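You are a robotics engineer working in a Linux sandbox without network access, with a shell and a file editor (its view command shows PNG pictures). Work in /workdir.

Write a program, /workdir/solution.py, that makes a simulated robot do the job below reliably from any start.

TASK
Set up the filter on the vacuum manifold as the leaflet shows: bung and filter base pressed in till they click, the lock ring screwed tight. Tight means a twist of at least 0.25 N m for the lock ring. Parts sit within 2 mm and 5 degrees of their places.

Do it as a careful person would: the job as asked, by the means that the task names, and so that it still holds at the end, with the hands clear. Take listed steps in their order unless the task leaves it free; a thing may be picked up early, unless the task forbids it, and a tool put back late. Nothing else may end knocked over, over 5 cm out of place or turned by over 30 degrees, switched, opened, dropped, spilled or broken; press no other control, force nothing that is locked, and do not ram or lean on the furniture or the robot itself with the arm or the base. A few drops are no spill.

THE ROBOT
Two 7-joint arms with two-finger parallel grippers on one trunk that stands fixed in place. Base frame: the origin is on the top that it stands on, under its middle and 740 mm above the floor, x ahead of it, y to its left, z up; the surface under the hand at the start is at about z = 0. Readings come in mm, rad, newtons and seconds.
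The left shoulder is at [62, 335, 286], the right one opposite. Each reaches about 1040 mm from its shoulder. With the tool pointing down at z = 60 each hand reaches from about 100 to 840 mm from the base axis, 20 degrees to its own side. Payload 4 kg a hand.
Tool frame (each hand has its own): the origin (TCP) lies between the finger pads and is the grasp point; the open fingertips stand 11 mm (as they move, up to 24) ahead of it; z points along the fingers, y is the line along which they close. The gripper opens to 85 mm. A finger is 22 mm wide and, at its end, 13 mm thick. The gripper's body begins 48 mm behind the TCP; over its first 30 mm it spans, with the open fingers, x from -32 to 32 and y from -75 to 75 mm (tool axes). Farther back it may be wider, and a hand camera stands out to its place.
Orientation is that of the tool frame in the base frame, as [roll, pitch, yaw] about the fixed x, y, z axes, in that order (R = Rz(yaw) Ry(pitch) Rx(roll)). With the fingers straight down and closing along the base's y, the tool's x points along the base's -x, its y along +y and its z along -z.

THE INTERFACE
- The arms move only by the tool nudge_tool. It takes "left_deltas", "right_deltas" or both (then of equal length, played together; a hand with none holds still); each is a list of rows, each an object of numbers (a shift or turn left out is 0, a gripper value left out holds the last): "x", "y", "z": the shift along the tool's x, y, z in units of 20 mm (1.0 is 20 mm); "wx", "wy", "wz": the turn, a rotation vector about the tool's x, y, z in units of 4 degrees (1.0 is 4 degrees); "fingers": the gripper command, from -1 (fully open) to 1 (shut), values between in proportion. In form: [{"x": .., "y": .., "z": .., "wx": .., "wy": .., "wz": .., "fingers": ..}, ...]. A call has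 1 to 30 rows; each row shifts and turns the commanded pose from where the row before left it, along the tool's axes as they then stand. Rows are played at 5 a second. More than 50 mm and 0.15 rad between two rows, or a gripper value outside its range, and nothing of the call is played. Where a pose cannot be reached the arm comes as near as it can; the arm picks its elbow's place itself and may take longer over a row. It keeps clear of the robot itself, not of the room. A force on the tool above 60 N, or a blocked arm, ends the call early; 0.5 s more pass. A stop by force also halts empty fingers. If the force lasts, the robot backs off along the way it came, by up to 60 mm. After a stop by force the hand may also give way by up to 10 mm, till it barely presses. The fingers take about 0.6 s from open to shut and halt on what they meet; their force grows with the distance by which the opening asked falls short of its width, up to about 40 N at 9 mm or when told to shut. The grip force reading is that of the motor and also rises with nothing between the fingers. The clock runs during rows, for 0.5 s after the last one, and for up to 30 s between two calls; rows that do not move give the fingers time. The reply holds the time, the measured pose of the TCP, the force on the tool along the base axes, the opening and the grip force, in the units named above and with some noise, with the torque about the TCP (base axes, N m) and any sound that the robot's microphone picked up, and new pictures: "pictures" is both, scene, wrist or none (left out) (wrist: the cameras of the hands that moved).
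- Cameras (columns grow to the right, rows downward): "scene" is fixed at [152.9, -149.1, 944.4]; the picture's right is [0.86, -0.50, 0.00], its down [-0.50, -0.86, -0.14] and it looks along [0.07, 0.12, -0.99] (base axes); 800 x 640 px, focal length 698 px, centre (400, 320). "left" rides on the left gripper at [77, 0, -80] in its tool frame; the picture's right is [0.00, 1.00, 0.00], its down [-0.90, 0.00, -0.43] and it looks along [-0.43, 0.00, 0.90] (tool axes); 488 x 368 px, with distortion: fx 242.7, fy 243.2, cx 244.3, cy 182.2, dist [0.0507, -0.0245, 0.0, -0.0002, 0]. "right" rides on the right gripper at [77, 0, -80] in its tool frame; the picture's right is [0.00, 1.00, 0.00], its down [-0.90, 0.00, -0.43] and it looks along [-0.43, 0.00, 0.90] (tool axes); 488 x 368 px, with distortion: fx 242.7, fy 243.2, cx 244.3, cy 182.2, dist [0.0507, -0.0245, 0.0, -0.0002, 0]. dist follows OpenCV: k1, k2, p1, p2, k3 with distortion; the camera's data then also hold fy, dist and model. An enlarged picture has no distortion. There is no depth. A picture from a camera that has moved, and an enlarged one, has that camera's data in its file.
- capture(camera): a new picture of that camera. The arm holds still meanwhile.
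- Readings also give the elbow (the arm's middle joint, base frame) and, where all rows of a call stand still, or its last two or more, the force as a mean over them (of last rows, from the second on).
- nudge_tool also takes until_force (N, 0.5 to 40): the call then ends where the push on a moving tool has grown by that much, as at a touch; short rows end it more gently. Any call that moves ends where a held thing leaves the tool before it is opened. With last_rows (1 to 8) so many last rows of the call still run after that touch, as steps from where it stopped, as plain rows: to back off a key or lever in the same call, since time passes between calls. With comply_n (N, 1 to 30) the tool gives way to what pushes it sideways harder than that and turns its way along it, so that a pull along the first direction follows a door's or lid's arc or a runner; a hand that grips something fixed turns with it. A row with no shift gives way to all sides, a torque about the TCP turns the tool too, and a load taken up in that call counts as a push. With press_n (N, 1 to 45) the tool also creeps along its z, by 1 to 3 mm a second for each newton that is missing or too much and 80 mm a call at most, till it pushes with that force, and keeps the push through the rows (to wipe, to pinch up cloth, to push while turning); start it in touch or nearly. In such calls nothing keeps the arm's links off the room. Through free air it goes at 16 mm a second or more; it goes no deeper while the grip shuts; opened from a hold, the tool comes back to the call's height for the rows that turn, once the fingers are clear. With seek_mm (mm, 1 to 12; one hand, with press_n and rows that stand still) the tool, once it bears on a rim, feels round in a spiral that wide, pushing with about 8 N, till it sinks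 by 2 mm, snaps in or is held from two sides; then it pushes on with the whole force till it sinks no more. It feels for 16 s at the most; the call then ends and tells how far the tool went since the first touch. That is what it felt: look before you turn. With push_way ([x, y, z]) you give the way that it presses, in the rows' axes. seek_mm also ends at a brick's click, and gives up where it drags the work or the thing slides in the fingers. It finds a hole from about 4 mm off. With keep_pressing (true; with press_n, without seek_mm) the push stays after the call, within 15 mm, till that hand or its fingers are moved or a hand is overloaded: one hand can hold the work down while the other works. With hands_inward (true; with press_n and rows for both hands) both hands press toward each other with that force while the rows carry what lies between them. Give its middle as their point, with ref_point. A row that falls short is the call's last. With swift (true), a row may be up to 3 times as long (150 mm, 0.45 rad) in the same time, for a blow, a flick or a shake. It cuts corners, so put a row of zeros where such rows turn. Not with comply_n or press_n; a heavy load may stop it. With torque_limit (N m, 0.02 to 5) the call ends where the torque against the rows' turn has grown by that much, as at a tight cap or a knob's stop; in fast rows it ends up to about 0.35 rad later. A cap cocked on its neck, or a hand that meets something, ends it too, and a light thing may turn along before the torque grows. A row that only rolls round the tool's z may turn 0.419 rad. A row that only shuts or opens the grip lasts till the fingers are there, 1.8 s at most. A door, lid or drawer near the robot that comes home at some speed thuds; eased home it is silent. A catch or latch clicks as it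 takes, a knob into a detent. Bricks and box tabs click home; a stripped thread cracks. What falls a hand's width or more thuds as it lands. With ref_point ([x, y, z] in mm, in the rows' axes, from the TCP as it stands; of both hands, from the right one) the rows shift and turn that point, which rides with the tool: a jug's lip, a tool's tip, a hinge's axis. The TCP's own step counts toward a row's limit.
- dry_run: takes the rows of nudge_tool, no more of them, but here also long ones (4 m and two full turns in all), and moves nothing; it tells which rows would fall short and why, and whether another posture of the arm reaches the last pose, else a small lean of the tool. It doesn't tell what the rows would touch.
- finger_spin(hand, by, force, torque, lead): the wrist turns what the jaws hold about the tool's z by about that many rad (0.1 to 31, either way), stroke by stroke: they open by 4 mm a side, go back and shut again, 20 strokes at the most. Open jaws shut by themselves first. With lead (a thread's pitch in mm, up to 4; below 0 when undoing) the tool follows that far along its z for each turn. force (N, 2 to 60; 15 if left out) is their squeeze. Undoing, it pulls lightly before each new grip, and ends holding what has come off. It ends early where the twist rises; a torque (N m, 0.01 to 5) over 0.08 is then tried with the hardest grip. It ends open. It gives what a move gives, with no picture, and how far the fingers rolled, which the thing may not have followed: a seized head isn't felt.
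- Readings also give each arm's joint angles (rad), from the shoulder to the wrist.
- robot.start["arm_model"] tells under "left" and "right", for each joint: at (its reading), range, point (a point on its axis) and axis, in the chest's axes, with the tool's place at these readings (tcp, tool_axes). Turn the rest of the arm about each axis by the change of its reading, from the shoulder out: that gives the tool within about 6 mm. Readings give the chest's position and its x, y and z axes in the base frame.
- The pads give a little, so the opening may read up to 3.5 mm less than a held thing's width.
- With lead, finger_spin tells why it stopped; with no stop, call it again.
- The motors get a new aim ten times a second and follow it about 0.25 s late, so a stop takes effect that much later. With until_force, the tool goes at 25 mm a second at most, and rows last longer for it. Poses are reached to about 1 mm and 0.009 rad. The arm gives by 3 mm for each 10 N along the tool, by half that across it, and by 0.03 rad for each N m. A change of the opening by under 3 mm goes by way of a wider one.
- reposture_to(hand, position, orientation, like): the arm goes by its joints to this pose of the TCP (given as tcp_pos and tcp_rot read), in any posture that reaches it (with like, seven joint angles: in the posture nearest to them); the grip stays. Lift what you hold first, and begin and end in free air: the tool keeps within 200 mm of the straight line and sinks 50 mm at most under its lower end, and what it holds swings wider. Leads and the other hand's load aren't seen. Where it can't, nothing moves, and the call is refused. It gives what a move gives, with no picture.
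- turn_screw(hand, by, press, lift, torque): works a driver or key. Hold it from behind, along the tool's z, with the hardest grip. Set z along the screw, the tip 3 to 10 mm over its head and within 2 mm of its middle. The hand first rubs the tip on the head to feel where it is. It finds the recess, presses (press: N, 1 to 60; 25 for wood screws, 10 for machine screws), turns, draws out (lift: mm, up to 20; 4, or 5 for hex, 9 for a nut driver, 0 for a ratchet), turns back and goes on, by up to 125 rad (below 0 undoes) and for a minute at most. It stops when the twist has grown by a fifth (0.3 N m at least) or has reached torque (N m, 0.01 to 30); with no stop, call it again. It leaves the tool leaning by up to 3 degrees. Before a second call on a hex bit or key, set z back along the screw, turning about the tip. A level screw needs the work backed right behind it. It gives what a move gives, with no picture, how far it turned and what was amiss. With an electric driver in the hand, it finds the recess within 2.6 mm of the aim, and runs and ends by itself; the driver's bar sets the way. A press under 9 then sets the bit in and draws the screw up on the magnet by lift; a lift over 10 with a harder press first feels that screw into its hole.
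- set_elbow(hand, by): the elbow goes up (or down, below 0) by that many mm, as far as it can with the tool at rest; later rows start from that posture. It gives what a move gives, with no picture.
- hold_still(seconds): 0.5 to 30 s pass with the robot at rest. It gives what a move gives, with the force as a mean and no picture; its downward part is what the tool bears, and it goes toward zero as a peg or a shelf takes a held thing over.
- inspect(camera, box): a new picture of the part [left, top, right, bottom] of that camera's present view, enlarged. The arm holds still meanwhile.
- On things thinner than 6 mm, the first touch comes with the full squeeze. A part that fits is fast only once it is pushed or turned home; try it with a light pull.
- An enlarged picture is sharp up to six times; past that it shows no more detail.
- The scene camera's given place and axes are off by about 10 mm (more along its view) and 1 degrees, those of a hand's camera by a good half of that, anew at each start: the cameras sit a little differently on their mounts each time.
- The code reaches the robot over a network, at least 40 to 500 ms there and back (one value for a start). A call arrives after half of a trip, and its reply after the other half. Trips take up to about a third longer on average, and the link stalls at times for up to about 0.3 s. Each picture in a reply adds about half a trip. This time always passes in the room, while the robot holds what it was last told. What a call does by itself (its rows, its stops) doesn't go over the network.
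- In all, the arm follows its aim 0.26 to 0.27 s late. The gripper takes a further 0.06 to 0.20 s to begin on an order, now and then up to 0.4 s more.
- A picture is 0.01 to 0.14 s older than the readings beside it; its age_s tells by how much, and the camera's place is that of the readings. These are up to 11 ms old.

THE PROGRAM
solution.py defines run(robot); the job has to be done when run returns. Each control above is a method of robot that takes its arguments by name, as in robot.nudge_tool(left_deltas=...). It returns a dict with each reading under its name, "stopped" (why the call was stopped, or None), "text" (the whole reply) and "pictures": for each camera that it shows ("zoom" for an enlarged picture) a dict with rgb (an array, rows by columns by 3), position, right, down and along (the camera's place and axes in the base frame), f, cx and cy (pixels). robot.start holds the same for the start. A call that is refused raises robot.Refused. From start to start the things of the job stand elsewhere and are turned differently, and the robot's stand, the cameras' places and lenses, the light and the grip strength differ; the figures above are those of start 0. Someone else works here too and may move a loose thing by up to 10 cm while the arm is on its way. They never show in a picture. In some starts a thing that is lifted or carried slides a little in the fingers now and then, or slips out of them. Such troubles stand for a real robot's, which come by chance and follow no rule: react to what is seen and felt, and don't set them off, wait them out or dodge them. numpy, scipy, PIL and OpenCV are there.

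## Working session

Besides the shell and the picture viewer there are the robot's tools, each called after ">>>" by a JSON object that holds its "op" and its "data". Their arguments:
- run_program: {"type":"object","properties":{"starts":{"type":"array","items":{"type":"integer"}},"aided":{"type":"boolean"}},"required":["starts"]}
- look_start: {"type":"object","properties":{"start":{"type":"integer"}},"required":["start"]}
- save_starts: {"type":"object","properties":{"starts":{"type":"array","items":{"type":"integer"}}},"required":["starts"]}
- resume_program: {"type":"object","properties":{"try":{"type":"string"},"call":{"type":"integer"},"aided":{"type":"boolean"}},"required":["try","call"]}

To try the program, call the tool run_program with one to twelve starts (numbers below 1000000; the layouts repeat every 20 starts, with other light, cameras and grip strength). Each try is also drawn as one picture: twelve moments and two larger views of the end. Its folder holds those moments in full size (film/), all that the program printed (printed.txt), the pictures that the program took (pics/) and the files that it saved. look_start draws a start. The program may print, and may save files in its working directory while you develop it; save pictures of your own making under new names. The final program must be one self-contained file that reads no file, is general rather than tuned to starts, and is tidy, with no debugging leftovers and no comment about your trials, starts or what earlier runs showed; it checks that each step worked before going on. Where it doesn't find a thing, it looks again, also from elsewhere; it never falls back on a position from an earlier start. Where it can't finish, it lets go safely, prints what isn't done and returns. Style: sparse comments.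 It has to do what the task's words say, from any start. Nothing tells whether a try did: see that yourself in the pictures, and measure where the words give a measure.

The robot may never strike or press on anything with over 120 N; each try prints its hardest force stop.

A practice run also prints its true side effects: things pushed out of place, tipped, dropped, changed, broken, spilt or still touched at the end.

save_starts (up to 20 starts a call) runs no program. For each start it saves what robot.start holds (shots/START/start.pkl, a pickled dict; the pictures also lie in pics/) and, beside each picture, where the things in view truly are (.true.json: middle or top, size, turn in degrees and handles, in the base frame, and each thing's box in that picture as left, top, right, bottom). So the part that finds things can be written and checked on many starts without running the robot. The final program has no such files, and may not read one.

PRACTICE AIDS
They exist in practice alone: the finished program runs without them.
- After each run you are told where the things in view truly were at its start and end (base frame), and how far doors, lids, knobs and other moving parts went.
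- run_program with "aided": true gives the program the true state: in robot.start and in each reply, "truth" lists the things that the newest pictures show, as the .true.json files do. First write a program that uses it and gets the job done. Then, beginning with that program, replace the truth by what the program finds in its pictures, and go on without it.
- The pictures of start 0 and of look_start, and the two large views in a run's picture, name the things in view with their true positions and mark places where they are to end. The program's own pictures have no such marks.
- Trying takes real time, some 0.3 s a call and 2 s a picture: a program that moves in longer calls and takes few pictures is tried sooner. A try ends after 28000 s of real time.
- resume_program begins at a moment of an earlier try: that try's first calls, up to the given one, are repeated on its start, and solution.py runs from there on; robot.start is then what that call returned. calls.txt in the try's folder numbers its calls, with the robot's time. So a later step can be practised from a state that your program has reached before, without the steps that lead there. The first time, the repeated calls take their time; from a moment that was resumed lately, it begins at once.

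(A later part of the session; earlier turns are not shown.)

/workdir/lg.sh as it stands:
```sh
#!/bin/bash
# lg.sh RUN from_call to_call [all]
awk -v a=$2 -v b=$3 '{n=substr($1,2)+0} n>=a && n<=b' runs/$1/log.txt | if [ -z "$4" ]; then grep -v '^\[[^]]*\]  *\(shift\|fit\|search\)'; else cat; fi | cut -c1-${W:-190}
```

```bash
cd /workdir && grep -h -B3 "out of reach\|met something" runs/046_*/log.txt | grep -v "search\|fit " | cut -c1-230 | head -70; f(){ echo "=== $1"; W=175 ./lg.sh 046_start$1 $2 $3 all | grep -v "shift\|fit stand" | grep -v "search [a-z]* 0.[2]\|fit freely [a-z]* 0.[2]" | grep -v "fit \($4\)" | head -$5; }; f 106 252 420 "xx" 400 | grep -v "plan \|noticed" | head -50
```

```text
[560 3088s cpu2613]   noticed []
[560 3088s cpu2613]   plan right [ 350. -240.  410.] h60 t0 way [410] from q [ 0.38 -0.48 -0.34  2.21 -0.16  1.39  0.91] 0.4s
[561 3101s cpu2615]   plan left [120. 230. 290.] h-150 t0 way [290] from q [ 0.18  0.28  1.03  1.31 -0.24  1.68  1.33] 1.9s
[562 3107s cpu2615]    ! ["left hand out of reach, approached as far as the arm can: row 18 (row 18: the arm would meet the robot's body; short by 19.0 mm and 0.087 rad)"]
--
[584 3385s cpu2904]   sits disc True [-0.06 -0.07 -0.1 ] tilt 0.1 2.1s
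[585 3389s cpu2904]    ! ['left hand out of reach, approached as far as the arm can: row 14 (row 14: joint 6 at its end (1 is at the shoulder); short by 9.0 mm and 0.0 rad)']
--
[408 1782s cpu801]   noticed []
[408 1782s cpu802]   plan left [400. 540. 410.] h-60 t0 way [410] from q [-0.47  0.03 -0.06  1.89  0.01  1.23  2.51] 0.8s
[409 1787s cpu804]   plan right [ 120. -430.  290.] h60 t0 way [290] from q [-0.16 -0.16 -0.55  1.65 -0.07  1.63  0.14] 1.6s
[410 1793s cpu804]    ! ["right hand out of reach, approached as far as the arm can: row 10 (row 10: the arm would meet the robot's body; short by 17.0 mm and 0.035 rad)"]
--
[427 1878s cpu846]   noticed []
[427 1878s cpu846]   plan right [ 280. -200.  410.] h60 t0 way [410] from q [ 0.01 -0.55 -0.5   2.2  -0.26  1.44  1.68] 0.4s
[428 1882s cpu848]   plan left [120. 230. 290.] h30 t0 way [290] from q [-0.96  0.45 -2.09  1.64  0.39  1.73 -1.11] 1.7s
[429 1886s cpu848]    ! ["left hand out of reach, approached as far as the arm can: row 7 (row 7: the arm would meet the robot's body; short by 14.0 mm and 0.035 rad)"]
--
[93 494s cpu322]    ! ["stopped in row 2 (left hand): the force on the tool changed by as much as was asked; the commanded pose now lies on the row's line, as far along as th"]
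[94 495s cpu322] FAILED in take the left arm met something
--
[490 1941s cpu887]   noticed ['ring']
[490 1941s cpu889]   plan right [ 280. -200.  410.] h0 t0 way [410] from q [ 0.2  -0.49 -0.43  2.2  -0.2   1.41 -1.6 ] 1.4s
[491 1946s cpu891]   plan left [120. 230. 290.] h30 t0 way [290] from q [ 0.52 -0.13 -0.02  1.65  0.    1.62 -0.55] 1.9s
[492 1951s cpu891]    ! ["left hand out of reach, approached as far as the arm can: row 7 (row 7: the arm would meet the robot's body; short by 13.0 mm and 0.035 rad)"]
=== 106
[252 807s cpu452]   fingers left 69 -> 69.3 0.1 at [250.5 -29.8 284.2] F [-0.2  -0.04 -0.4 ] 0.0s
[252 807s cpu452] DROPPED ring row 11 hand [250.5 -29.8 284.2] from axis [0.63 0.3 ]
[258 820s cpu459]   sits ring False [0. 0. 0.] tilt 0.0 7.2s
[258 820s cpu459] FAILED in put_on the ring doesn't sit right
[258 820s cpu459] === step; stack ['bung', 'base', 'disc', 'funnel'] ['snap', 'thud', 'snap', 'pop']
[260 828s cpu464]    search ring 0.41 [321.68 -54.21  10.5 ] tilt 0 1.8s ([252.0, -28.0, 202.0], 30)
[260 828s cpu466]    search ring 0.48 [276.46 -38.12 134.5 ] tilt 0 0.6s ([252.0, -28.0, 202.0], 30)
[260 828s cpu466]    search ring 0.42 [249.33 -30.66 206.5 ] tilt 0 0.6s ([252.0, -28.0, 202.0], 30)
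[260 828s cpu468]    search ring 0.36 [300.84 -43.16  28.7 ] tilt 90 2.2s ([252.0, -28.0, 202.0], 30)
[260 828s cpu470]    search ring 0.30 [288.99 -60.55  34.7 ] tilt 90 1.2s ([252.0, -28.0, 202.0], 30)
[260 828s cpu471]    search ring 0.36 [275.19 -36.48 152.7 ] tilt 90 0.9s ([252.0, -28.0, 202.0], 30)
[260 828s cpu474]    search ring 0.43 [314.79 -51.82  27.65] tilt 25 1.9s ([252.0, -28.0, 202.0], 30)
[260 828s cpu475]    search ring 0.33 [314.59 -51.49  36.1 ] tilt 60 1.9s ([252.0, -28.0, 202.0], 30)
[260 828s cpu477]    search ring 0.34 [314.02 -51.34  36.1 ] tilt 120 2.0s ([252.0, -28.0, 202.0], 30)
[260 828s cpu480]    search ring 0.33 [309.51 -46.82  27.65] tilt 155 2.2s ([252.0, -28.0, 202.0], 30)
[260 828s cpu480]    fit freely ring 0.34 [274.87 -37.46 136.04] moved [-1.59  0.66  1.54] tilt 9.9 ([252.0, -28.0, 202.0], 30)
[260 828s cpu480]    fit freely ring 0.36 [249.21 -32.09 204.21] moved [-0.12 -1.44 -2.29] tilt 7.7 ([252.0, -28.0, 202.0], 30)
[260 828s cpu480]    fit freely ring 0.36 [248.97 -32.05 204.77] moved [ 1.61 -0.75 -1.73] tilt 7.6 ([252.0, -28.0, 202.0], 30)
[260 828s cpu481]    fit freely ring 0.36 [248.97 -32.02 204.83] moved [ 1.61 -0.72 -1.67] tilt 7.6 ([252.0, -28.0, 202.0], 30)
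[260 828s cpu481]    fit freely ring 0.34 [315.88 -52.44  28.15] moved [ 1.09 -0.62  0.51] tilt 20.6 ([252.0, -28.0, 202.0], 30)
[260 828s cpu481]    fit freely ring 0.33 [315.89 -52.52  28.26] moved [ 1.06 -0.72  0.61] tilt 20.9 ([252.0, -28.0, 202.0], 30)
[260 828s cpu483] take ring
[262 860s cpu494]    search ring 0.37 [138.41  29.49  28.7 ] tilt 90 3.8s ([252.0, -28.0, 202.0], 30)
[265 890s cpu516]    search ring 0.38 [184.76  59.43  28.7 ] tilt 90 2.7s ([252.0, -28.0, 202.0], 30)
[265 890s cpu518]    search ring 0.36 [204.88  46.67  34.7 ] tilt 90 1.1s ([252.0, -28.0, 202.0], 30)
[265 890s cpu527]    search ring 0.34 [187.24  52.9   36.1 ] tilt 120 2.5s ([252.0, -28.0, 202.0], 30)
[265 890s cpu531]    fit freely ring 0.31 [199.04  55.01  26.02] moved [ 5.02 -1.19 -2.68] tilt 93.9 ([252.0, -28.0, 202.0], 30)
[265 890s cpu531]    fit freely ring 0.31 [200.13  53.57  28.8 ] moved [0.7  1.09 0.1 ] tilt 86.6 ([252.0, -28.0, 202.0], 30)
[301 1046s cpu581] FAILED in take the ring is nowhere to be seen
[301 1046s cpu581] === step; stack ['bung', 'base', 'disc', 'funnel'] ['snap', 'thud', 'snap', 'pop']
[305 1063s cpu584]    search ring 0.41 [321.25 -54.19  10.5 ] tilt 0 1.7s ([252.0, -28.0, 202.0], 30)
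[305 1063s cpu586]    search ring 0.48 [276.4  -38.11 134.5 ] tilt 0 0.6s ([252.0, -28.0, 202.0], 30)
[305 1063s cpu587]    search ring 0.43 [247.86 -31.27 206.5 ] tilt 0 0.6s ([252.0, -28.0, 202.0], 30)
[305 1063s cpu589]    search ring 0.36 [300.97 -43.23  28.7 ] tilt 90 2.2s ([252.0, -28.0, 202.0], 30)
[305 1063s cpu591]    search ring 0.36 [275.13 -36.48 152.7 ] tilt 90 1.0s ([252.0, -28.0, 202.0], 30)
[305 1063s cpu595]    search ring 0.44 [315.05 -52.23  27.65] tilt 25 2.3s ([252.0, -28.0, 202.0], 30)
[305 1063s cpu597]    search ring 0.33 [314.67 -51.7   36.1 ] tilt 60 2.2s ([252.0, -28.0, 202.0], 30)
[305 1063s cpu599]    search ring 0.34 [313.81 -51.32  36.1 ] tilt 120 2.3s ([252.0, -28.0, 202.0], 30)
[305 1063s cpu601]    search ring 0.31 [309.76 -48.68  27.65] tilt 155 2.2s ([252.0, -28.0, 202.0], 30)
[305 1063s cpu602]    fit freely ring 0.34 [274.95 -37.43 135.9 ] moved [-1.45  0.69  1.4 ] tilt 9.7 ([252.0, -28.0, 202.0], 30)
[305 1063s cpu602]    fit freely ring 0.36 [249.1  -32.05 204.57] moved [ 1.24 -0.79 -1.93] tilt 7.6 ([252.0, -28.0, 202.0], 30)
[305 1063s cpu602]    fit freely ring 0.31 [321.13 -54.18  11.01] moved [-0.13  0.    0.51] tilt 0.3 ([252.0, -28.0, 202.0], 30)
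[305 1063s cpu602]    fit freely ring 0.36 [249.02 -32.   204.71] moved [ 1.61 -0.66 -1.79] tilt 7.5 ([252.0, -28.0, 202.0], 30)
[305 1063s cpu603]    fit freely ring 0.34 [315.89 -52.51  27.95] moved [ 0.84 -0.29  0.31] tilt 20.9 ([252.0, -28.0, 202.0], 30)
[305 1063s cpu603]    fit freely ring 0.34 [315.79 -52.55  28.21] moved [ 1.24 -0.87  0.57] tilt 21.3 ([252.0, -28.0, 202.0], 30)
[305 1063s cpu605] take ring
[307 1097s cpu619]    search ring 0.36 [ 170.12 -110.43   28.7 ] tilt 90 3.4s ([252.0, -28.0, 202.0], 30)
[310 1128s cpu637]    search ring 0.33 [254.29 -28.66 206.5 ] tilt 0 0.6s ([252.0, -28.0, 202.0], 30)
[310 1128s cpu643]    search ring 0.33 [282.92 -47.41  34.7 ] tilt 90 2.5s ([252.0, -28.0, 202.0], 30)
```

```bash
cd /workdir && ls && wc -l src/*.py && cat build.py && cat src/a_base.py src/b_things.py
```

```text
build.py
dev.py
drop.py
e1.py
e2.py
e3.py
e4.py
e5.py
e6.py
e7.py
e8.py
ed.py
fake.py
lg.sh
meas.py
mont.py
pics
runs
shots
solution.py
src
start0
t10.py
t11.py
t12.py
t13.py
t14.py
t15.py
t16.py
t17.py
t18.py
t19.py
t2.py
t20.py
t21.py
t22.py
t23.py
t24.py
t25.py
t26.py
t27.py
t28.py
t29.py
t3.py
t30.py
t31.py
t32.py
t33.py
t34.py
t35.py
t36.py
t37.py
t38.py
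t4.py
t5.py
t6.py
t7.py
t8.py
t9.py
t_kin.py
tmp
tv.py
x0.py
x1.py
x2.py
x3.py
x4.py
  112 src/a_base.py
  139 src/b_things.py
  169 src/c_view.py
  192 src/d_arm.py
  164 src/e_plan.py
  567 src/f_job.py
 1343 total
import sys,glob
s=''.join(open(f).read() for f in sorted(glob.glob('src/*.py')))
if len(sys.argv)>1:
    s+=open('dev.py').read()
    if 'drop' in sys.argv[1]: s+=open('drop.py').read()
    if len(sys.argv)>2:
        f=glob.glob(f'runs/{sys.argv[2]}*/state{int(sys.argv[3]):04d}.pkl')[0]; s+=f"RESUME=({sys.argv[3]},{open(f,'rb').read()!r})\n"
    else: s+="RESUME=None\n"
open('solution.py','w').write(s); compile(s,'solution.py','exec')
"""Sets up the vacuum filter: bung, base, disc, funnel and lock ring, in the leaflet's order.

Lengths are in mm, forces in N, headings and tilts in degrees. Poses are 4 x 4 matrices.
"""
from collections import namedtuple
from contextlib import suppress
from itertools import product

import cv2
import numpy as np
from scipy.optimize import least_squares
from scipy.spatial.distance import cdist
from scipy.spatial.transform import Rotation

UP = np.array([0.0, 0.0, 1.0])


class Failed(Exception):
    """A step could not be done."""


class NoWay(Failed):
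    """The arm has no free way to go where it should."""


class NoGrip(Failed):
    """A part lies where the fingers have no room."""


class Stopped(Failed):
    """The arm met something on its way."""


def unit(v):
    return v / np.maximum(np.linalg.norm(v, axis=-1, keepdims=True), 1e-9)


def ramp(x, low, high):
    return np.clip((x - low) / (high - low), 0, 1)


def turn(vector):
    return cv2.Rodrigues(np.asarray(vector, float))[0]


def turn_of(matrix):
    return Rotation.from_matrix(matrix).as_rotvec()


def tipping(a, b):
    """The shortest turn that takes the direction a to b."""
    return turn(unit(np.cross(a, b)) * np.arccos(np.clip(a @ b, -1, 1)))


def pose(place, axes=np.eye(3)):
    T = np.eye(4)
    T[:3, :3], T[:3, 3] = axes, place
    return T


def leaning(heading, tilt=0):
    """Axes whose z leans by tilt from the vertical toward the heading."""
    return turn(UP * np.radians(heading)) @ turn([0, np.radians(tilt), 0])


def tool_axes(heading, tilt=0):
    """Fingers down, raised by tilt toward the heading; the camera is on the heading's side."""
    return leaning(heading, -tilt) @ np.diag([1.0, -1.0, -1.0])


def shifted(T, by):
    return pose(T[:3, 3] + by, T[:3, :3])


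def at_height(T, z):
    return shifted(T, UP * (z - T[2, 3]))


def carried(T, points):
    return points @ T[:3, :3].T + T[:3, 3]


def tilt_of(T):
    return np.degrees(np.arccos(np.clip(T[2, 2], -1, 1)))


def heading_of(vector):
    return np.degrees(np.arctan2(vector[1], vector[0]))


def angle_between(A, B):
    return np.degrees(np.linalg.norm(turn_of(B[:3, :3] @ A[:3, :3].T)))


def between(A, B, share):
    axes = turn(share * turn_of(B[:3, :3] @ A[:3, :3].T)) @ A[:3, :3]
    return pose(A[:3, 3] + share * (B[:3, 3] - A[:3, 3]), axes)


def steps(start, stops, stride=30.0, degrees=7.0):
    """The poses on straight ways from start through the stops."""
    way = []
    for stop in stops:
        length = np.linalg.norm(stop[:3, 3] - start[:3, 3])
        count = int(np.ceil(max(length / stride, angle_between(start, stop) / degrees, 1e-3)))
        way += [between(start, stop, k / count) for k in range(1, count + 1)]
        start = stop
    return way


def grid(low, high, step):
    return np.array(list(product(*(np.arange(a, b + 1e-6, step) for a, b in zip(low, high)))))


# ---------------------------------------------------------------- the things

class Block:
    """Room that something takes up: a box, widened by a radius round its z. Soft blocks are partly empty."""

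    def __init__(self, low, high, radius=0.0, T=np.eye(4), soft=False):
        self.low, self.high, self.radius, self.T, self.soft = np.array(low), np.array(high), radius, T, soft

    def placed(self, T):
        return Block(self.low, self.high, self.radius, T @ self.T, self.soft)

    def gaps(self, points):
        local = (points - self.T[:3, 3]) @ self.T[:3, :3]
        out = np.maximum(self.low - local, local - self.high)
        level = np.linalg.norm(np.maximum(out[:, :2], 0), axis=1) + np.minimum(out[:, :2].max(1), 0) - self.radius
        return np.hypot(np.maximum(level, 0), np.maximum(out[:, 2], 0)) + np.minimum(np.maximum(level, out[:, 2]), 0)


def frame(x0, x1, y0, y1, z0, z1=None):
    z1 = z0 if z1 is None else z1
    corners = np.array([[x0, y0, z0], [x1, y0, z1], [x1, y1, z1], [x0, y1, z0]], float)
    return list(zip(corners, np.roll(corners, -1, 0)))


class Shape:
    """A thing's look: a profile (radius, height) turned about z, straight edges, and where its paint is and isn't."""

    def __init__(self, paint, profile=(), edges=(), painted=(), bare=(), blocks=(), tilts=(0,), turns=(0,), spacing=2.5):
        self.paint, self.edges, self.tilts, self.turns, self.spacing = paint, edges, tilts, turns, spacing
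        self.profile = np.array(profile, float).reshape(-1, 2)
        self.painted, self.bare = (np.array(points, float).reshape(-1, 3) for points in (painted, bare))
        self.radius, self.height = self.profile.max(0, initial=0)
        self.middle, self.gape, self.step = UP * self.height / 2, 2 * self.radius + 14, 1.2 * spacing
        self.blocks = blocks or [Block((0, 0, 0), (0, 0, self.height), self.radius)]
        self.solid = np.zeros((1000, 400), np.uint8)
        if len(profile) > 2 and paint != "glass":
            cv2.fillPoly(self.solid, [np.rint(self.profile * 10).astype(np.int32) + [0, 20]], 1)
            self.solid = cv2.erode(self.solid, np.ones((5, 5), np.uint8))

    def above(self, z):
        profile, shown = np.maximum(self.profile, (0, z)), self.profile[:, 1] > z
        return Shape(self.paint, profile[shown | np.roll(shown, 1) | np.roll(shown, -1)], spacing=self.spacing)

    def span(self, T):
        """The lowest and the highest z that it reaches in this pose."""
        middle, spread = T[2, 3] + self.profile[:, 1] * T[2, 2], self.profile[:, 0] * np.hypot(*T[:2, 2])
        return (middle - spread).min(initial=1e4), (middle + spread).max(initial=0)

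    def resting(self, spot, heading, tilt, floor):
        """The pose in which it rests on the floor with its middle over the spot."""
        axes = leaning(heading, tilt)
        drop = -self.span(pose((0, 0, 0), axes))[0] if tilt else 0
        return pose([*(spot - (axes @ self.middle)[:2]), floor + drop], axes)

    def centre(self, T):
        return carried(T, self.middle)

    def in_sight(self, points, eye):
        if not self.solid.any():
            return np.ones(len(points), bool)
        x, y, z = np.float32(points.T[..., None] + unit(eye - points).T[..., None] * np.arange(1, 45) ** 1.5 / 3) * 10
        return ~cv2.remap(self.solid, cv2.magnitude(x, y), z + 20, cv2.INTER_NEAREST).any(1)

    def outline(self, T, eye):
        """Points on the edges that the eye sees, their directions, and points on the painted faces."""
        eye = carried(np.linalg.inv(T), eye)
        points, ways, faces, lines = [], [], [self.painted], list(self.edges)
        for (r, z), (r1, z1) in zip(self.profile, np.roll(self.profile, -1, 0)):
            a = np.linspace(0, 2 * np.pi, int(2 * np.pi * r / self.spacing), endpoint=False)
            out = np.column_stack([np.cos(a), np.sin(a), 0 * a])
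            points.append(out * r + UP * z)
            ways.append(out[:, [1, 0, 2]] * (-1, 1, 0))
            # White shows as such only where the light falls on it.
            lit = (unit(out * (z1 - z) - UP * (r1 - r)) @ T[2, :3] > 0.2) | (self.paint != "white")
            rings = 0 if len(self.painted) else int((np.hypot(r1 - r, z1 - z) + 5.5) / 8)
            faces += [out[lit][::2] * (r + s * (r1 - r)) + UP * (z + s * (z1 - z)) for s in (np.arange(rings) + 0.5) / rings]
            if z1 - z > 3:
                cosine = (r + (eye[2] - z) * (r1 - r) / (z1 - z)) / max(np.hypot(*eye[:2]), 1e-6)
                for side in (-1, 1) if abs(cosine) < 1 else ():
                    a = np.arctan2(eye[1], eye[0]) + side * np.arccos(cosine)
                    out = np.array([np.cos(a), np.sin(a), 0])
                    lines.append((out * r + UP * z, out * r1 + UP * z1))
        for a, b in lines:
            count = max(1, int(np.linalg.norm(b - a) / self.spacing))
            points.append(a + (b - a) * ((np.arange(count) + 0.5) / count)[:, None])
            ways.append(np.tile(unit(b - a), (count, 1)))
        points, ways, faces = np.vstack(points), np.vstack(ways), np.vstack(faces)
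        seen = self.in_sight(points, eye)
        return carried(T, points[seen]), ways[seen] @ T[:3, :3].T, carried(T, faces[self.in_sight(faces, eye)])


PORT_TOP = 66.0
PORT = [(16.95, PORT_TOP), (14.2, PORT_TOP)]
SUPPORTS = (-59, 51)
# The manifold's y points to the wall behind it. Other work takes up the bench on either side.
SURROUNDINGS = [Block((-2000, 385, -100), (2000, 2000, 2000)), Block((560, -2000, -100), (2000, 2000, 270), soft=True),
                *(Block((-2000, y, -100), (x, 2000, z), soft=True)
                  for x, y, z in ((-330, -135, 66), (-277, -25, 108), (-330, 45, 140), (-450, 160, 270)))]
SHAPES = {
    "manifold": Shape("pale", PORT, frame(-79, 79, -44, 44, 6) + sum((frame(x, x + 8, -30, 30, 54) for x in SUPPORTS), []),
                      painted=grid((-36, -36, 6), (36, 36, 6), 18), turns=range(-180, 0, 4), spacing=5,
                      blocks=[Block((-79, -44, 0), (79, 44, 6)), Block((-100, -13, 0), (100, 13, 48)),
                              *(Block((x, -30, 0), (x + 8, 30, 54)) for x in SUPPORTS), *SURROUNDINGS]),
    "leaflet": Shape("pale", (), [frame(0, 57.5, -210, 210, 0, 100)[k] for k in (0, 2, 3)],
                     painted=grid((6, -190, 10), (6, 190, 10), 20),
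                     bare=grid((-12, -190, 0), (-12, 190, 0), 20), turns=range(-90, 91, 3), spacing=8,
                     blocks=[Block((0, -210, -100), (150, 210, 306), T=pose((0, 0, 0), leaning(0, 30)))]),
    "stand": Shape("white", (), frame(-65.5, 65.5, -30.5, 30.5, 30), painted=grid((-60, -24, 30), (60, 24, 30), 24),
                   blocks=[Block((-65, -30, 0), (65, 30, 32))], turns=range(0, 180, 4), spacing=5),
    "port": Shape("pale", PORT, spacing=1.2),
    "bung": Shape("red", [(12, 0), (13.5, 3), (13.5, 18), (16.95, 18), (16.95, 30), (6.5, 30), (5.3, 28.8), (5.3, 0)],
                  tilts=(0, 180, 77), spacing=2),
    "base": Shape("white", [(5, 0), (5, 22), (23.45, 36), (23.45, 72), (17.1, 72), (16.5, 68), (2.85, 68), (2.85, 0)],
                  tilts=(0, 180, 90)),
    "disc": Shape("yellow", [(15.9, 0.8), (15.9, 7), (15.2, 8), (0, 8), (0, 0.8)], spacing=2),
    "funnel": Shape("glass", [(23.3, 0.3), (23.3, 4), (19.55, 4), (19.55, 85), (16.5, 85), (16.5, 1.2)],
                    tilts=(0, 180, 92.6), spacing=3),
    "ring": Shape("blue", [(28.7, 0), (28.7, 21), (20.2, 21), (20.2, 15), (24.2, 15), (24.2, 0)], tilts=(0, 180, 90)),
}

# seat: the height of its foot when put on. entry: how far it goes down after meeting the part below.
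# hidden: how much of it is then out of sight. waists: where the fingertips hold it when it stands upright, lies,
# or is upside down. widths: what the opening may then read. drop: how far short of its seat the hand has to stop.
Part = namedtuple("Part", "seat entry hidden waists widths drop clicks", defaults=(0, False))
PARTS = {
    "bung": Part(48, 18, 18, (22.5, 24, 6), (23, 37), clicks=True),
    "base": Part(54, 24, 24, (52, 55, 45), (43, 50), clicks=True),
    "disc": Part(122, 4, 4, (4.8, 4, 4), (27, 35), drop=2.5),
    "funnel": Part(126, 4, 30, (65, 55, 25), (35, 43)),
    "ring": Part(124, 72, 0, (14.5, 16, 5), (52, 61), drop=9.5),
}
PLATE_TOP, STAND_TOP, POST_TOP = 6.0, 30.0, 38.0
RING_HOME, PITCH, TWIST = 115.0, 3.0, 0.38

# The table and the robot's own stand.
ROOM = [Block((-2000, -2000, -100), (2000, 2000, 0)), Block((0, 0, 0), (0, 0, 38), 52),
        Block((-100, -26, 0), (70, 26, 106)), Block((-60, 0, 0), (0, 0, 1000), 22)]
```

```bash
cd /workdir && cat src/c_view.py src/d_arm.py
```

```text
# ---------------------------------------------------------------- seeing

RESTING = (50, 50, 0.01, 1e-4, 1e-4, 1)
LOOSE = (5, 5, 5, 0.1, 0.1, 0.1)
SEEN, SURE = 0.4, 0.6
MAT_COOL, MAT_LIGHT = 0.27, 4.9


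def ranked(fits):
    """Fits, each a (score, pose), with the best first."""
    return sorted(fits, key=lambda fit: -fit[0])


def best_of(fits):
    return ranked([(0.0, None), *fits])[0]


def camera_of(picture):
    axes = np.column_stack([picture["right"], picture["down"], picture["along"]])
    return pose(picture["position"], Rotation.from_matrix(axes).as_matrix())


def tone_of(picture):
    return np.log(cv2.GaussianBlur(np.asarray(picture["rgb"], np.float32), (0, 0), 0.8) + 8)


def cast_of(picture):
    """A camera's colour cast, by how blue the mat looks in a wide picture."""
    red, _, blue = np.moveaxis(tone_of(picture), 2, 0)
    return np.float32([-0.5, 0, 0.5]) * float(np.percentile(blue - red, 85) - MAT_COOL)


class View:
    """An undistorted picture, in which shapes are searched for and fitted."""

    def __init__(self, picture, camera, cast):
        self.eye, self.axes = camera[:3, 3], camera[:3, :3]
        self.f, self.principal = picture["f"], np.array([picture["cx"], picture["cy"]]) - 0.5
        self.tone = tone_of(picture) - cast
        self.size = np.array(self.tone.shape[1::-1])
        red, green, blue = np.moveaxis(self.tone, 2, 0)
        cool = blue - red
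        mat = abs(cool - MAT_COOL) < 0.11
        mat_cool, mat_light = (np.median(cool[mat]), np.median(green[mat])) if mat.mean() > 0.03 else (MAT_COOL, MAT_LIGHT)
        pale = ramp(mat_cool - cool, 0.05, 0.13) * ramp(cool, -0.45, -0.3)
        self.paints = {"red": ramp(red - green, 0.3, 0.5), "blue": ramp(cool - mat_cool, 0.25, 0.42), "pale": pale,
                       "yellow": ramp(green - blue, 0.25, 0.45) * ramp(red - green, 0.55, 0.4),
                       "white": pale * ramp(green - mat_light, 0, 0.2),
                       "glass": pale * ramp(green - mat_light, 0.55, 0.35) * ramp(green - mat_light, -0.5, -0.3)}
        gx, gy = (cv2.Sobel(self.tone, cv2.CV_32F, d, 1 - d) / 8 for d in (1, 0))
        along, across = (gx * gx - gy * gy).sum(2), 2 * (gx * gy).sum(2)
        strength, angle = ramp(np.hypot(along, across) ** 0.5, 0.01, 0.04), np.arctan2(across, along) / 2
        self.edges = np.array([strength * np.cos(angle - k * np.pi / 12) ** 16 for k in range(12)])

    def project(self, points):
        seen = self.axes.T @ points.reshape(-1, 3).T - (self.eye @ self.axes)[:, None]
        pixels = seen[:2] * (self.f / np.maximum(seen[2], 1)) + self.principal[:, None]
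        return pixels.T.reshape(*points.shape[:-1], 2)

    def scale(self, point):
        return self.f / max((point - self.eye) @ self.axes[:, 2], 30)

    def hide(self, balls):
        """Takes the paint off what the balls cover."""
        for ball in balls[(balls[:, :3] - self.eye) @ self.axes[:, 2] > balls[:, 3] + 30]:
            middle, radius = np.int32(self.project(ball[:3])).tolist(), int(ball[3] * self.scale(ball[:3]))
            for paint in self.paints.values():
                cv2.circle(paint, middle, radius, 0, -1)

    def normals(self, points, ways):
        """The directions across the edges in the picture, and their numbers among self.edges."""
        normals = unit(self.project(points + 0.1 * ways) - self.project(points))[:, ::-1] * [1, -1]
        return normals, np.rint(np.arctan2(normals[:, 1], normals[:, 0]) * 12 / np.pi).astype(int) % 12

    def read(self, image, pixels, layer=0):
        column, row = (np.rint(pixels[..., k]).astype(np.int32) for k in (0, 1))
        inside = (column >= 0) & (column < self.size[0]) & (row >= 0) & (row < self.size[1])
        return image.take((layer * self.size[1] + row) * self.size[0] + column, mode="clip") * inside

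    def paint_match(self, shape, T, faces, shifts=np.zeros(3)):
        painted, bare = (self.read(self.paints[shape.paint], self.project(points + shifts[..., None, :]))
                         for points in (faces, carried(T, shape.bare)))
        return np.maximum(painted.sum(-1) / max(len(faces), 1) - bare.sum(-1) / max(len(shape.bare), 1), 0)

    def nearest_edges(self, points, normals, reach):
        """For each point the offset in pixels to the best edge along its normal, and how clear that edge is."""
        offsets = np.arange(-reach - 1, reach + 1.01, 0.5)
        scan = (self.project(points)[:, None] + offsets[:, None] * normals[:, None]).astype(np.float32)
        tones = cv2.remap(self.tone, scan[..., 0], scan[..., 1], cv2.INTER_CUBIC, borderMode=cv2.BORDER_REPLICATE)
        slope = np.linalg.norm(tones[:, 2:] - tones[:, :-2], axis=2)
        before, here, after = slope[:, :-2], slope[:, 1:-1], slope[:, 2:]
        found = offsets[2:-2] + 0.25 * (before - after) / np.minimum(before - 2 * here + after, -1e-6)
        peak = (here >= before) & (here >= after)
        best = np.arange(len(points)), (peak * np.sqrt(here) / (1 + (offsets[2:-2] / reach) ** 2)).argmax(1)
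        inside = ((scan[:, [0, -1]] >= 0) & (scan[:, [0, -1]] < self.size)).all((1, 2))
        return np.clip(found[best], -reach, reach), (peak * ramp(here, 0.01, 0.04))[best] * inside

    def fit(self, shape, T, leeway=RESTING, reach=4.0, axes=np.eye(3)):
        """Moves the shape onto the picture's edges, as far as leeway along and about axes allows; gives (score, pose)."""
        scale = self.scale(shape.centre(T))
        fine = max(2, 0.6 * scale)
        stiffness, moved = np.diag((fine / np.array(leeway)) ** 2), np.zeros(6)
        for pixels in np.geomspace(max(fine, reach * scale), fine, 8):
            points, ways, _ = shape.outline(T, self.eye)
            normals, _ = self.normals(points, ways)
            offsets, clear = self.nearest_edges(points, normals, pixels)
            centre = shape.centre(T)
            motions = [*axes.T, *(np.cross(axis, points - centre) for axis in axes.T)]
            J = np.column_stack([((self.project(points + 1e-3 * m) - self.project(points)) * normals).sum(1) * 1e3
                                 for m in motions])
            change = np.zeros(6)
            for _ in range(4):
                weight = 100 / len(points) * clear / (1 + (3 * (offsets - J @ change) / pixels) ** 2)
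                change = np.linalg.solve(J.T * weight @ J + stiffness, J.T * weight @ offsets - stiffness @ moved)
            moved += change
            T = pose(centre + axes @ change[:3], turn(axes @ change[3:])) @ shifted(T, -centre)
        return self.rate(shape, T, fine), T

    def fit_freely(self, shape, T):
        """A fit in any tilt and height. So much freedom flatters, which the score allows for."""
        for reach in (6, 4, 2):
            score, T = self.fit(shape, T, LOOSE, reach)
        return score - 0.1, T

    def rate(self, shape, T, fine):
        points, ways, faces = shape.outline(T, self.eye)
        normals, layers = self.normals(points, ways)
        offsets, _ = self.nearest_edges(points, normals, fine)
        match = self.read(self.edges, self.project(points) + offsets[:, None] * normals, layers)
        return (match * ramp(abs(offsets) / fine, 1, 0.5)).mean() * np.sqrt(self.paint_match(shape, T, faces))

    def search(self, shape, spots, floors=(0,), tilts=(0,)):
        """The likeliest fits of the shape resting over one of the spots."""
        if not len(spots):
            return []
        step = shape.step
        width = 2 * int(0.6 * step * self.scale(np.r_[spots.mean(0), 0]) + 0.5) + 1
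        edges = np.array([cv2.dilate(e, np.ones((width, width), np.uint8)) for e in self.edges])
        rests = [(heading, tilt, floor) for tilt in tilts for floor in floors
                 for heading in (range(0, 360, 12) if tilt % 180 else shape.turns)]
        tiles = np.floor(spots / (20 * step)) @ [1, 1000]
        found = {}
        for tile in np.unique(tiles):
            here = np.pad(spots[tiles == tile], ((0, 0), (0, 1)))
            columns = self.project(here[:, None] + grid((0, 0, 0), (0, 0, 70), 10))
            if self.read(self.paints[shape.paint], columns).max() < 0.7:
                continue
            for rest in rests:
                T = shape.resting(here.mean(0)[:2], *rest)
                points, ways, faces = shape.outline(T, self.eye)
                painted = self.paint_match(shape, T, faces[::1 + len(faces) // 20], here - here.mean(0))
                shifts, painted = (here - here.mean(0))[painted > 0.3], painted[painted > 0.3]
                if len(shifts):
                    match = self.read(edges, self.project(points + shifts[:, None]), self.normals(points, ways)[1])
                    scores = match.mean(1) * np.sqrt(painted)
                    for _ in range(3):
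                        best = shifts[scores.argmax()]
                        found.setdefault(rest[1:], []).append((scores.max(), shifted(T, best), tile))
                        scores = scores * (np.linalg.norm(shifts - best, axis=1) > 1.5 * step)
        fits = []
        for kind in found.values():
            tried = []
            for _, T, tile in ranked(kind):
                if len(tried) < 6 or (len(tried) < 9 and tile not in tried):
                    tried.append(tile)
                    fits.append(self.fit(shape, T, reach=1.2 * step))
        return fits


# ---------------------------------------------------------------- the arms

class Link:
    """The robot's controls, with its newest readings and all that it has heard."""

    def __init__(self, robot):
        self.robot, self.reading, self.sounds = robot, dict(robot.start), []

    def call(self, control, **arguments):
        reply = getattr(self.robot, control)(**arguments)
        self.reading.update(reply)
        for line in reply["text"].splitlines():
            if line.startswith("heard:"):
                self.sounds += line.replace(",", " ").split()[1:]
        return reply

    def snapped(self, since):
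        """A latch snaps as it takes and pops as it lets go."""
        return [sound for sound in self.sounds[since:] if sound in ("snap", "pop")][-1:] == ["snap"]

    def view(self, camera, T, middle=(0, 0), half=1e4):
        """A new view through the camera, which has the pose T, of the pixels round the middle."""
        first = self.robot.start["pictures"][camera]
        size = np.array(first["rgb"].shape[1::-1])
        half = np.clip(half, size.min() / 12, size / 2)
        middle = np.clip(middle, half, size - half)
        box = np.rint([*(middle - half), *(middle + half)]).astype(int).tolist()
        return View(self.call("inspect", camera=camera, box=box)["pictures"]["zoom"], T, cast_of(first))


def hand_balls(opening):
    """The gripper, its camera and the wrist as balls (x, y, z, radius) in the tool frame."""
    tip, half = np.interp(opening, (0, 47, 70, 85), (24, 22, 17, 11)), opening / 2
    sides = [(x, half + 6.5, tip - back, 7) for x in (-5, 5) for back in (7, 20)]
    sides += [(0, half + 13, tip - 42, 14), (0, 49 + opening / 7, -42, 15), (0, 25, -45, 19), (0, 40, -72, 23), (57, 26, -152, 30)]
    middle = [(0, 0, -80, 32), (83, 0, -100, 25), (-36, 0, -102, 24), (0, 0, -112, 40)]
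    middle += [(0, 0, z, 46) for z in (-155, -205, -255, -309)]
    return np.array(middle + [(x, s * y, z, r) for x, y, z, r in sides for s in (-1, 1)], float)


def balls_at(T, balls):
    return np.column_stack([carried(T, balls[:, :3]), balls[:, 3]])


class Arm:
    def __init__(self, link, side):
        self.link, self.side, self.outward = link, side, 1 if side == "left" else -1
        start = link.robot.start
        model, chest = start["arm_model"][side], pose(start["chest position"], np.transpose(start["chest axes"]))
        self.rest, self.ranges = np.array(model["at"]), np.array(model["range"])
        self.points, self.axes = carried(chest, np.array(model["point"])), unit(model["axis"] @ chest[:3, :3].T)
        self.tool = chest @ pose(model["tcp"], Rotation.from_matrix(np.transpose(model["tool_axes"])).as_matrix())
        self.lens = start["pictures"][side]
        self.mount, self.mount_error = np.linalg.inv(self.pose) @ camera_of(self.lens), np.eye(4)
        self.force, self.load, self.grip, self.width = np.zeros(3), None, None, None
        self.other, self.parked, self.leans, self.halted_at = None, None, False, None

    def read(self, name):
        return np.array(self.link.reading[f"{self.side}_{name}"])

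    @property
    def pose(self):
        return pose(self.read("tcp_pos"), Rotation.from_euler("xyz", self.read("tcp_rot")).as_matrix())

    @property
    def camera(self):
        return self.pose @ self.mount @ self.mount_error

    def links(self, q):
        """The joints' points and axes, and the tool's pose."""
        R, t, points, axes = np.eye(3), np.zeros(3), np.empty((7, 3)), np.empty((7, 3))
        for i in range(7):
            points[i], axes[i] = R @ self.points[i] + t, R @ self.axes[i]
            R = R @ turn(self.axes[i] * (q[i] - self.rest[i]))
            t = points[i] - R @ self.points[i]
        return points, axes, pose(t, R) @ self.tool

    def solve(self, q, goal):
        for _ in range(2):
            points, axes, T = self.links(q)
            J = np.vstack([np.cross(axes, T[:3, 3] - points).T / 1000, axes.T])
            error = np.r_[(goal[:3, 3] - T[:3, 3]) / 1000, turn_of(goal[:3, :3] @ T[:3, :3].T)]
            q = q + J.T @ np.linalg.solve(J @ J.T + 1e-6 * np.eye(6), error)
        return q

    def margin(self, q):
        return min((q - self.ranges[:, 0]).min(), (self.ranges[:, 1] - q).min())

    def postures(self, goal, swivels=range(-45, 46, 15)):
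        """Joint angles that reach the goal with the elbow up."""
        points, axes, straight = self.links(np.zeros(7))
        shoulder, (upper, fore, hand) = points[1], np.diff([*points[[1, 3, 5], 2], straight[2, 3]])
        wrist = goal[:3, 3] - hand * goal[:3, 2]
        span, way = np.linalg.norm(wrist - shoulder), unit(wrist - shoulder)
        if not abs(upper - fore) < span < upper + fore:
            return []
        bend = np.arccos((span ** 2 - upper ** 2 - fore ** 2) / (2 * upper * fore))
        rise = np.arctan2(fore * np.sin(bend), upper + fore * np.cos(bend))

        def zyz(M, s):
            return np.arctan2(s * M[1, 2], s * M[0, 2]), s * np.arccos(M[2, 2].clip(-1, 1)), np.arctan2(s * M[2, 1], -s * M[2, 0])

        found = []
        for swivel, s, t in product(np.radians(swivels), (1, -1), (1, -1)):
            y = turn(way * swivel) @ unit(np.cross(UP, way))
            z = turn(-y * rise) @ way
            top = np.column_stack([np.cross(y, z), y, z])
            rest = (top @ turn([0, bend, 0])).T @ goal[:3, :3] @ straight[:3, :3].T
            found.append(np.r_[zyz(top, s), bend, zyz(rest, t)] * np.round(axes[:, 1] + axes[:, 2]))
        return [self.solve(q, goal) for q in found if self.margin(q) > 0.1]

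    def balls(self, q, hand, T=None, girth=50):
        points, _, modelled = self.links(q)
        limbs = np.vstack([np.linspace(points[1], points[3], 6)[1:], np.linspace(points[3], points[5], 6)[1:]])
        return np.vstack([np.pad(limbs, ((0, 0), (0, 1)), constant_values=girth), balls_at(modelled if T is None else T, hand)])

    def berth(self):
        """The room that the robot keeps the other arm out of, which is wide round the links."""
        balls = self.balls(self.read("joint angles"), hand_balls(self.read("opening")), self.pose, girth=105)
        return np.vstack([balls, np.r_[self.points[1], 80]])

    def bulk(self):
        """Balls that cover the white of the arm and of its column."""
        balls = self.balls(self.read("joint angles"), hand_balls(0), self.pose, girth=60)
        column = np.linspace(self.points[1] * (1, 1, 0), self.points[1], 5)
        return np.vstack([balls[balls[:, 3] > 40], np.pad(column, ((0, 0), (0, 1)), constant_values=65)])

    def play(self, way, opening=None, rest=0, **options):
        """Takes the tool from where it is through the poses; gives why it was stopped, if it was."""
        rows, start = [], self.pose
        for A, B in zip([start] + way, way):
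            step = np.linalg.inv(A) @ B
            values = np.r_[step[:3, 3] / 20, np.degrees(turn_of(step[:3, :3])) / 4]
            rows.append(dict(zip(("x", "y", "z", "wx", "wy", "wz"), values.tolist())))
        rows += [{"x": 0.0} for _ in range(rest)]
        if opening is not None:
            rows[0]["fingers"] = float(1 - 2 * opening / 85)
        for k in range(0, len(rows), 30):
            reply = self.link.call("nudge_tool", **{f"{self.side}_deltas": rows[k:k + 30]}, **options)
            self.force = np.array(reply.get(f"{self.side}_mean force", reply[f"{self.side}_force"]))
            leant, self.leans = self.leans, "leant on" in reply["text"]
            self.check_load()
            if self.leans and not leant:
                self.back_off([start] + way)
            if reply["stopped"]:
                return reply["stopped"]

    def back_off(self, way):
        """Goes back a little along the way on which it has met something."""
        self.halted_at = self.pose
        k = np.argmin([np.linalg.norm((T - self.pose)[:3, 3]) + angle_between(T, self.pose) for T in way])
        self.play(steps(self.pose, way[max(k - 2, 0):max(k, 1)][::-1], 10), rest=2)
        raise Stopped(f"the {self.side} arm met something")

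    def move(self, stops, stride=30.0, **options):
        way = [self.pose] + steps(self.pose, stops, stride)
        if self.play(way[1:], rest=2, **options):
            self.back_off(way)
        if np.linalg.norm(self.pose[:3, 3] - stops[-1][:3, 3]) > 15:
            raise Failed(f"the {self.side} hand didn't get there")

    def shift(self, by, stride=30.0, **options):
        return self.play(steps(self.pose, [shifted(self.pose, by)], stride), rest=3, **options)

    def keep_elbow(self, place):
        """Brings the elbow back up; over many strokes it creeps outward."""
        off = place - self.read("elbow")
        if np.linalg.norm(off) > 35:
            self.link.call("set_elbow", hand=self.side, by=float(off[2] + 10))

    def fingers(self, opening):
        self.play([], opening, rest=1)

    def pinch(self, name, opening=0):
        before, (least, most) = self.read("opening"), PARTS[name].widths
        self.fingers(opening)
        if not least < self.read("opening") < most:
            self.fingers(before)
            raise Failed(f"the fingers missed the {name}")

    def check_load(self):
        if self.load and self.read("opening") < self.width - 5:
            name, self.load = self.load, None
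            self.fingers(self.width + 12)
            raise Failed(f"the {name} slipped out of the fingers")

    def look(self, point, radius=1e4):
        seen = carried(np.linalg.inv(self.camera), point)
        scale = self.lens["f"] / max(seen[2], 1)
        return self.link.view(self.side, self.camera, seen[:2] * scale + (self.lens["cx"], self.lens["cy"]), radius * scale)
```

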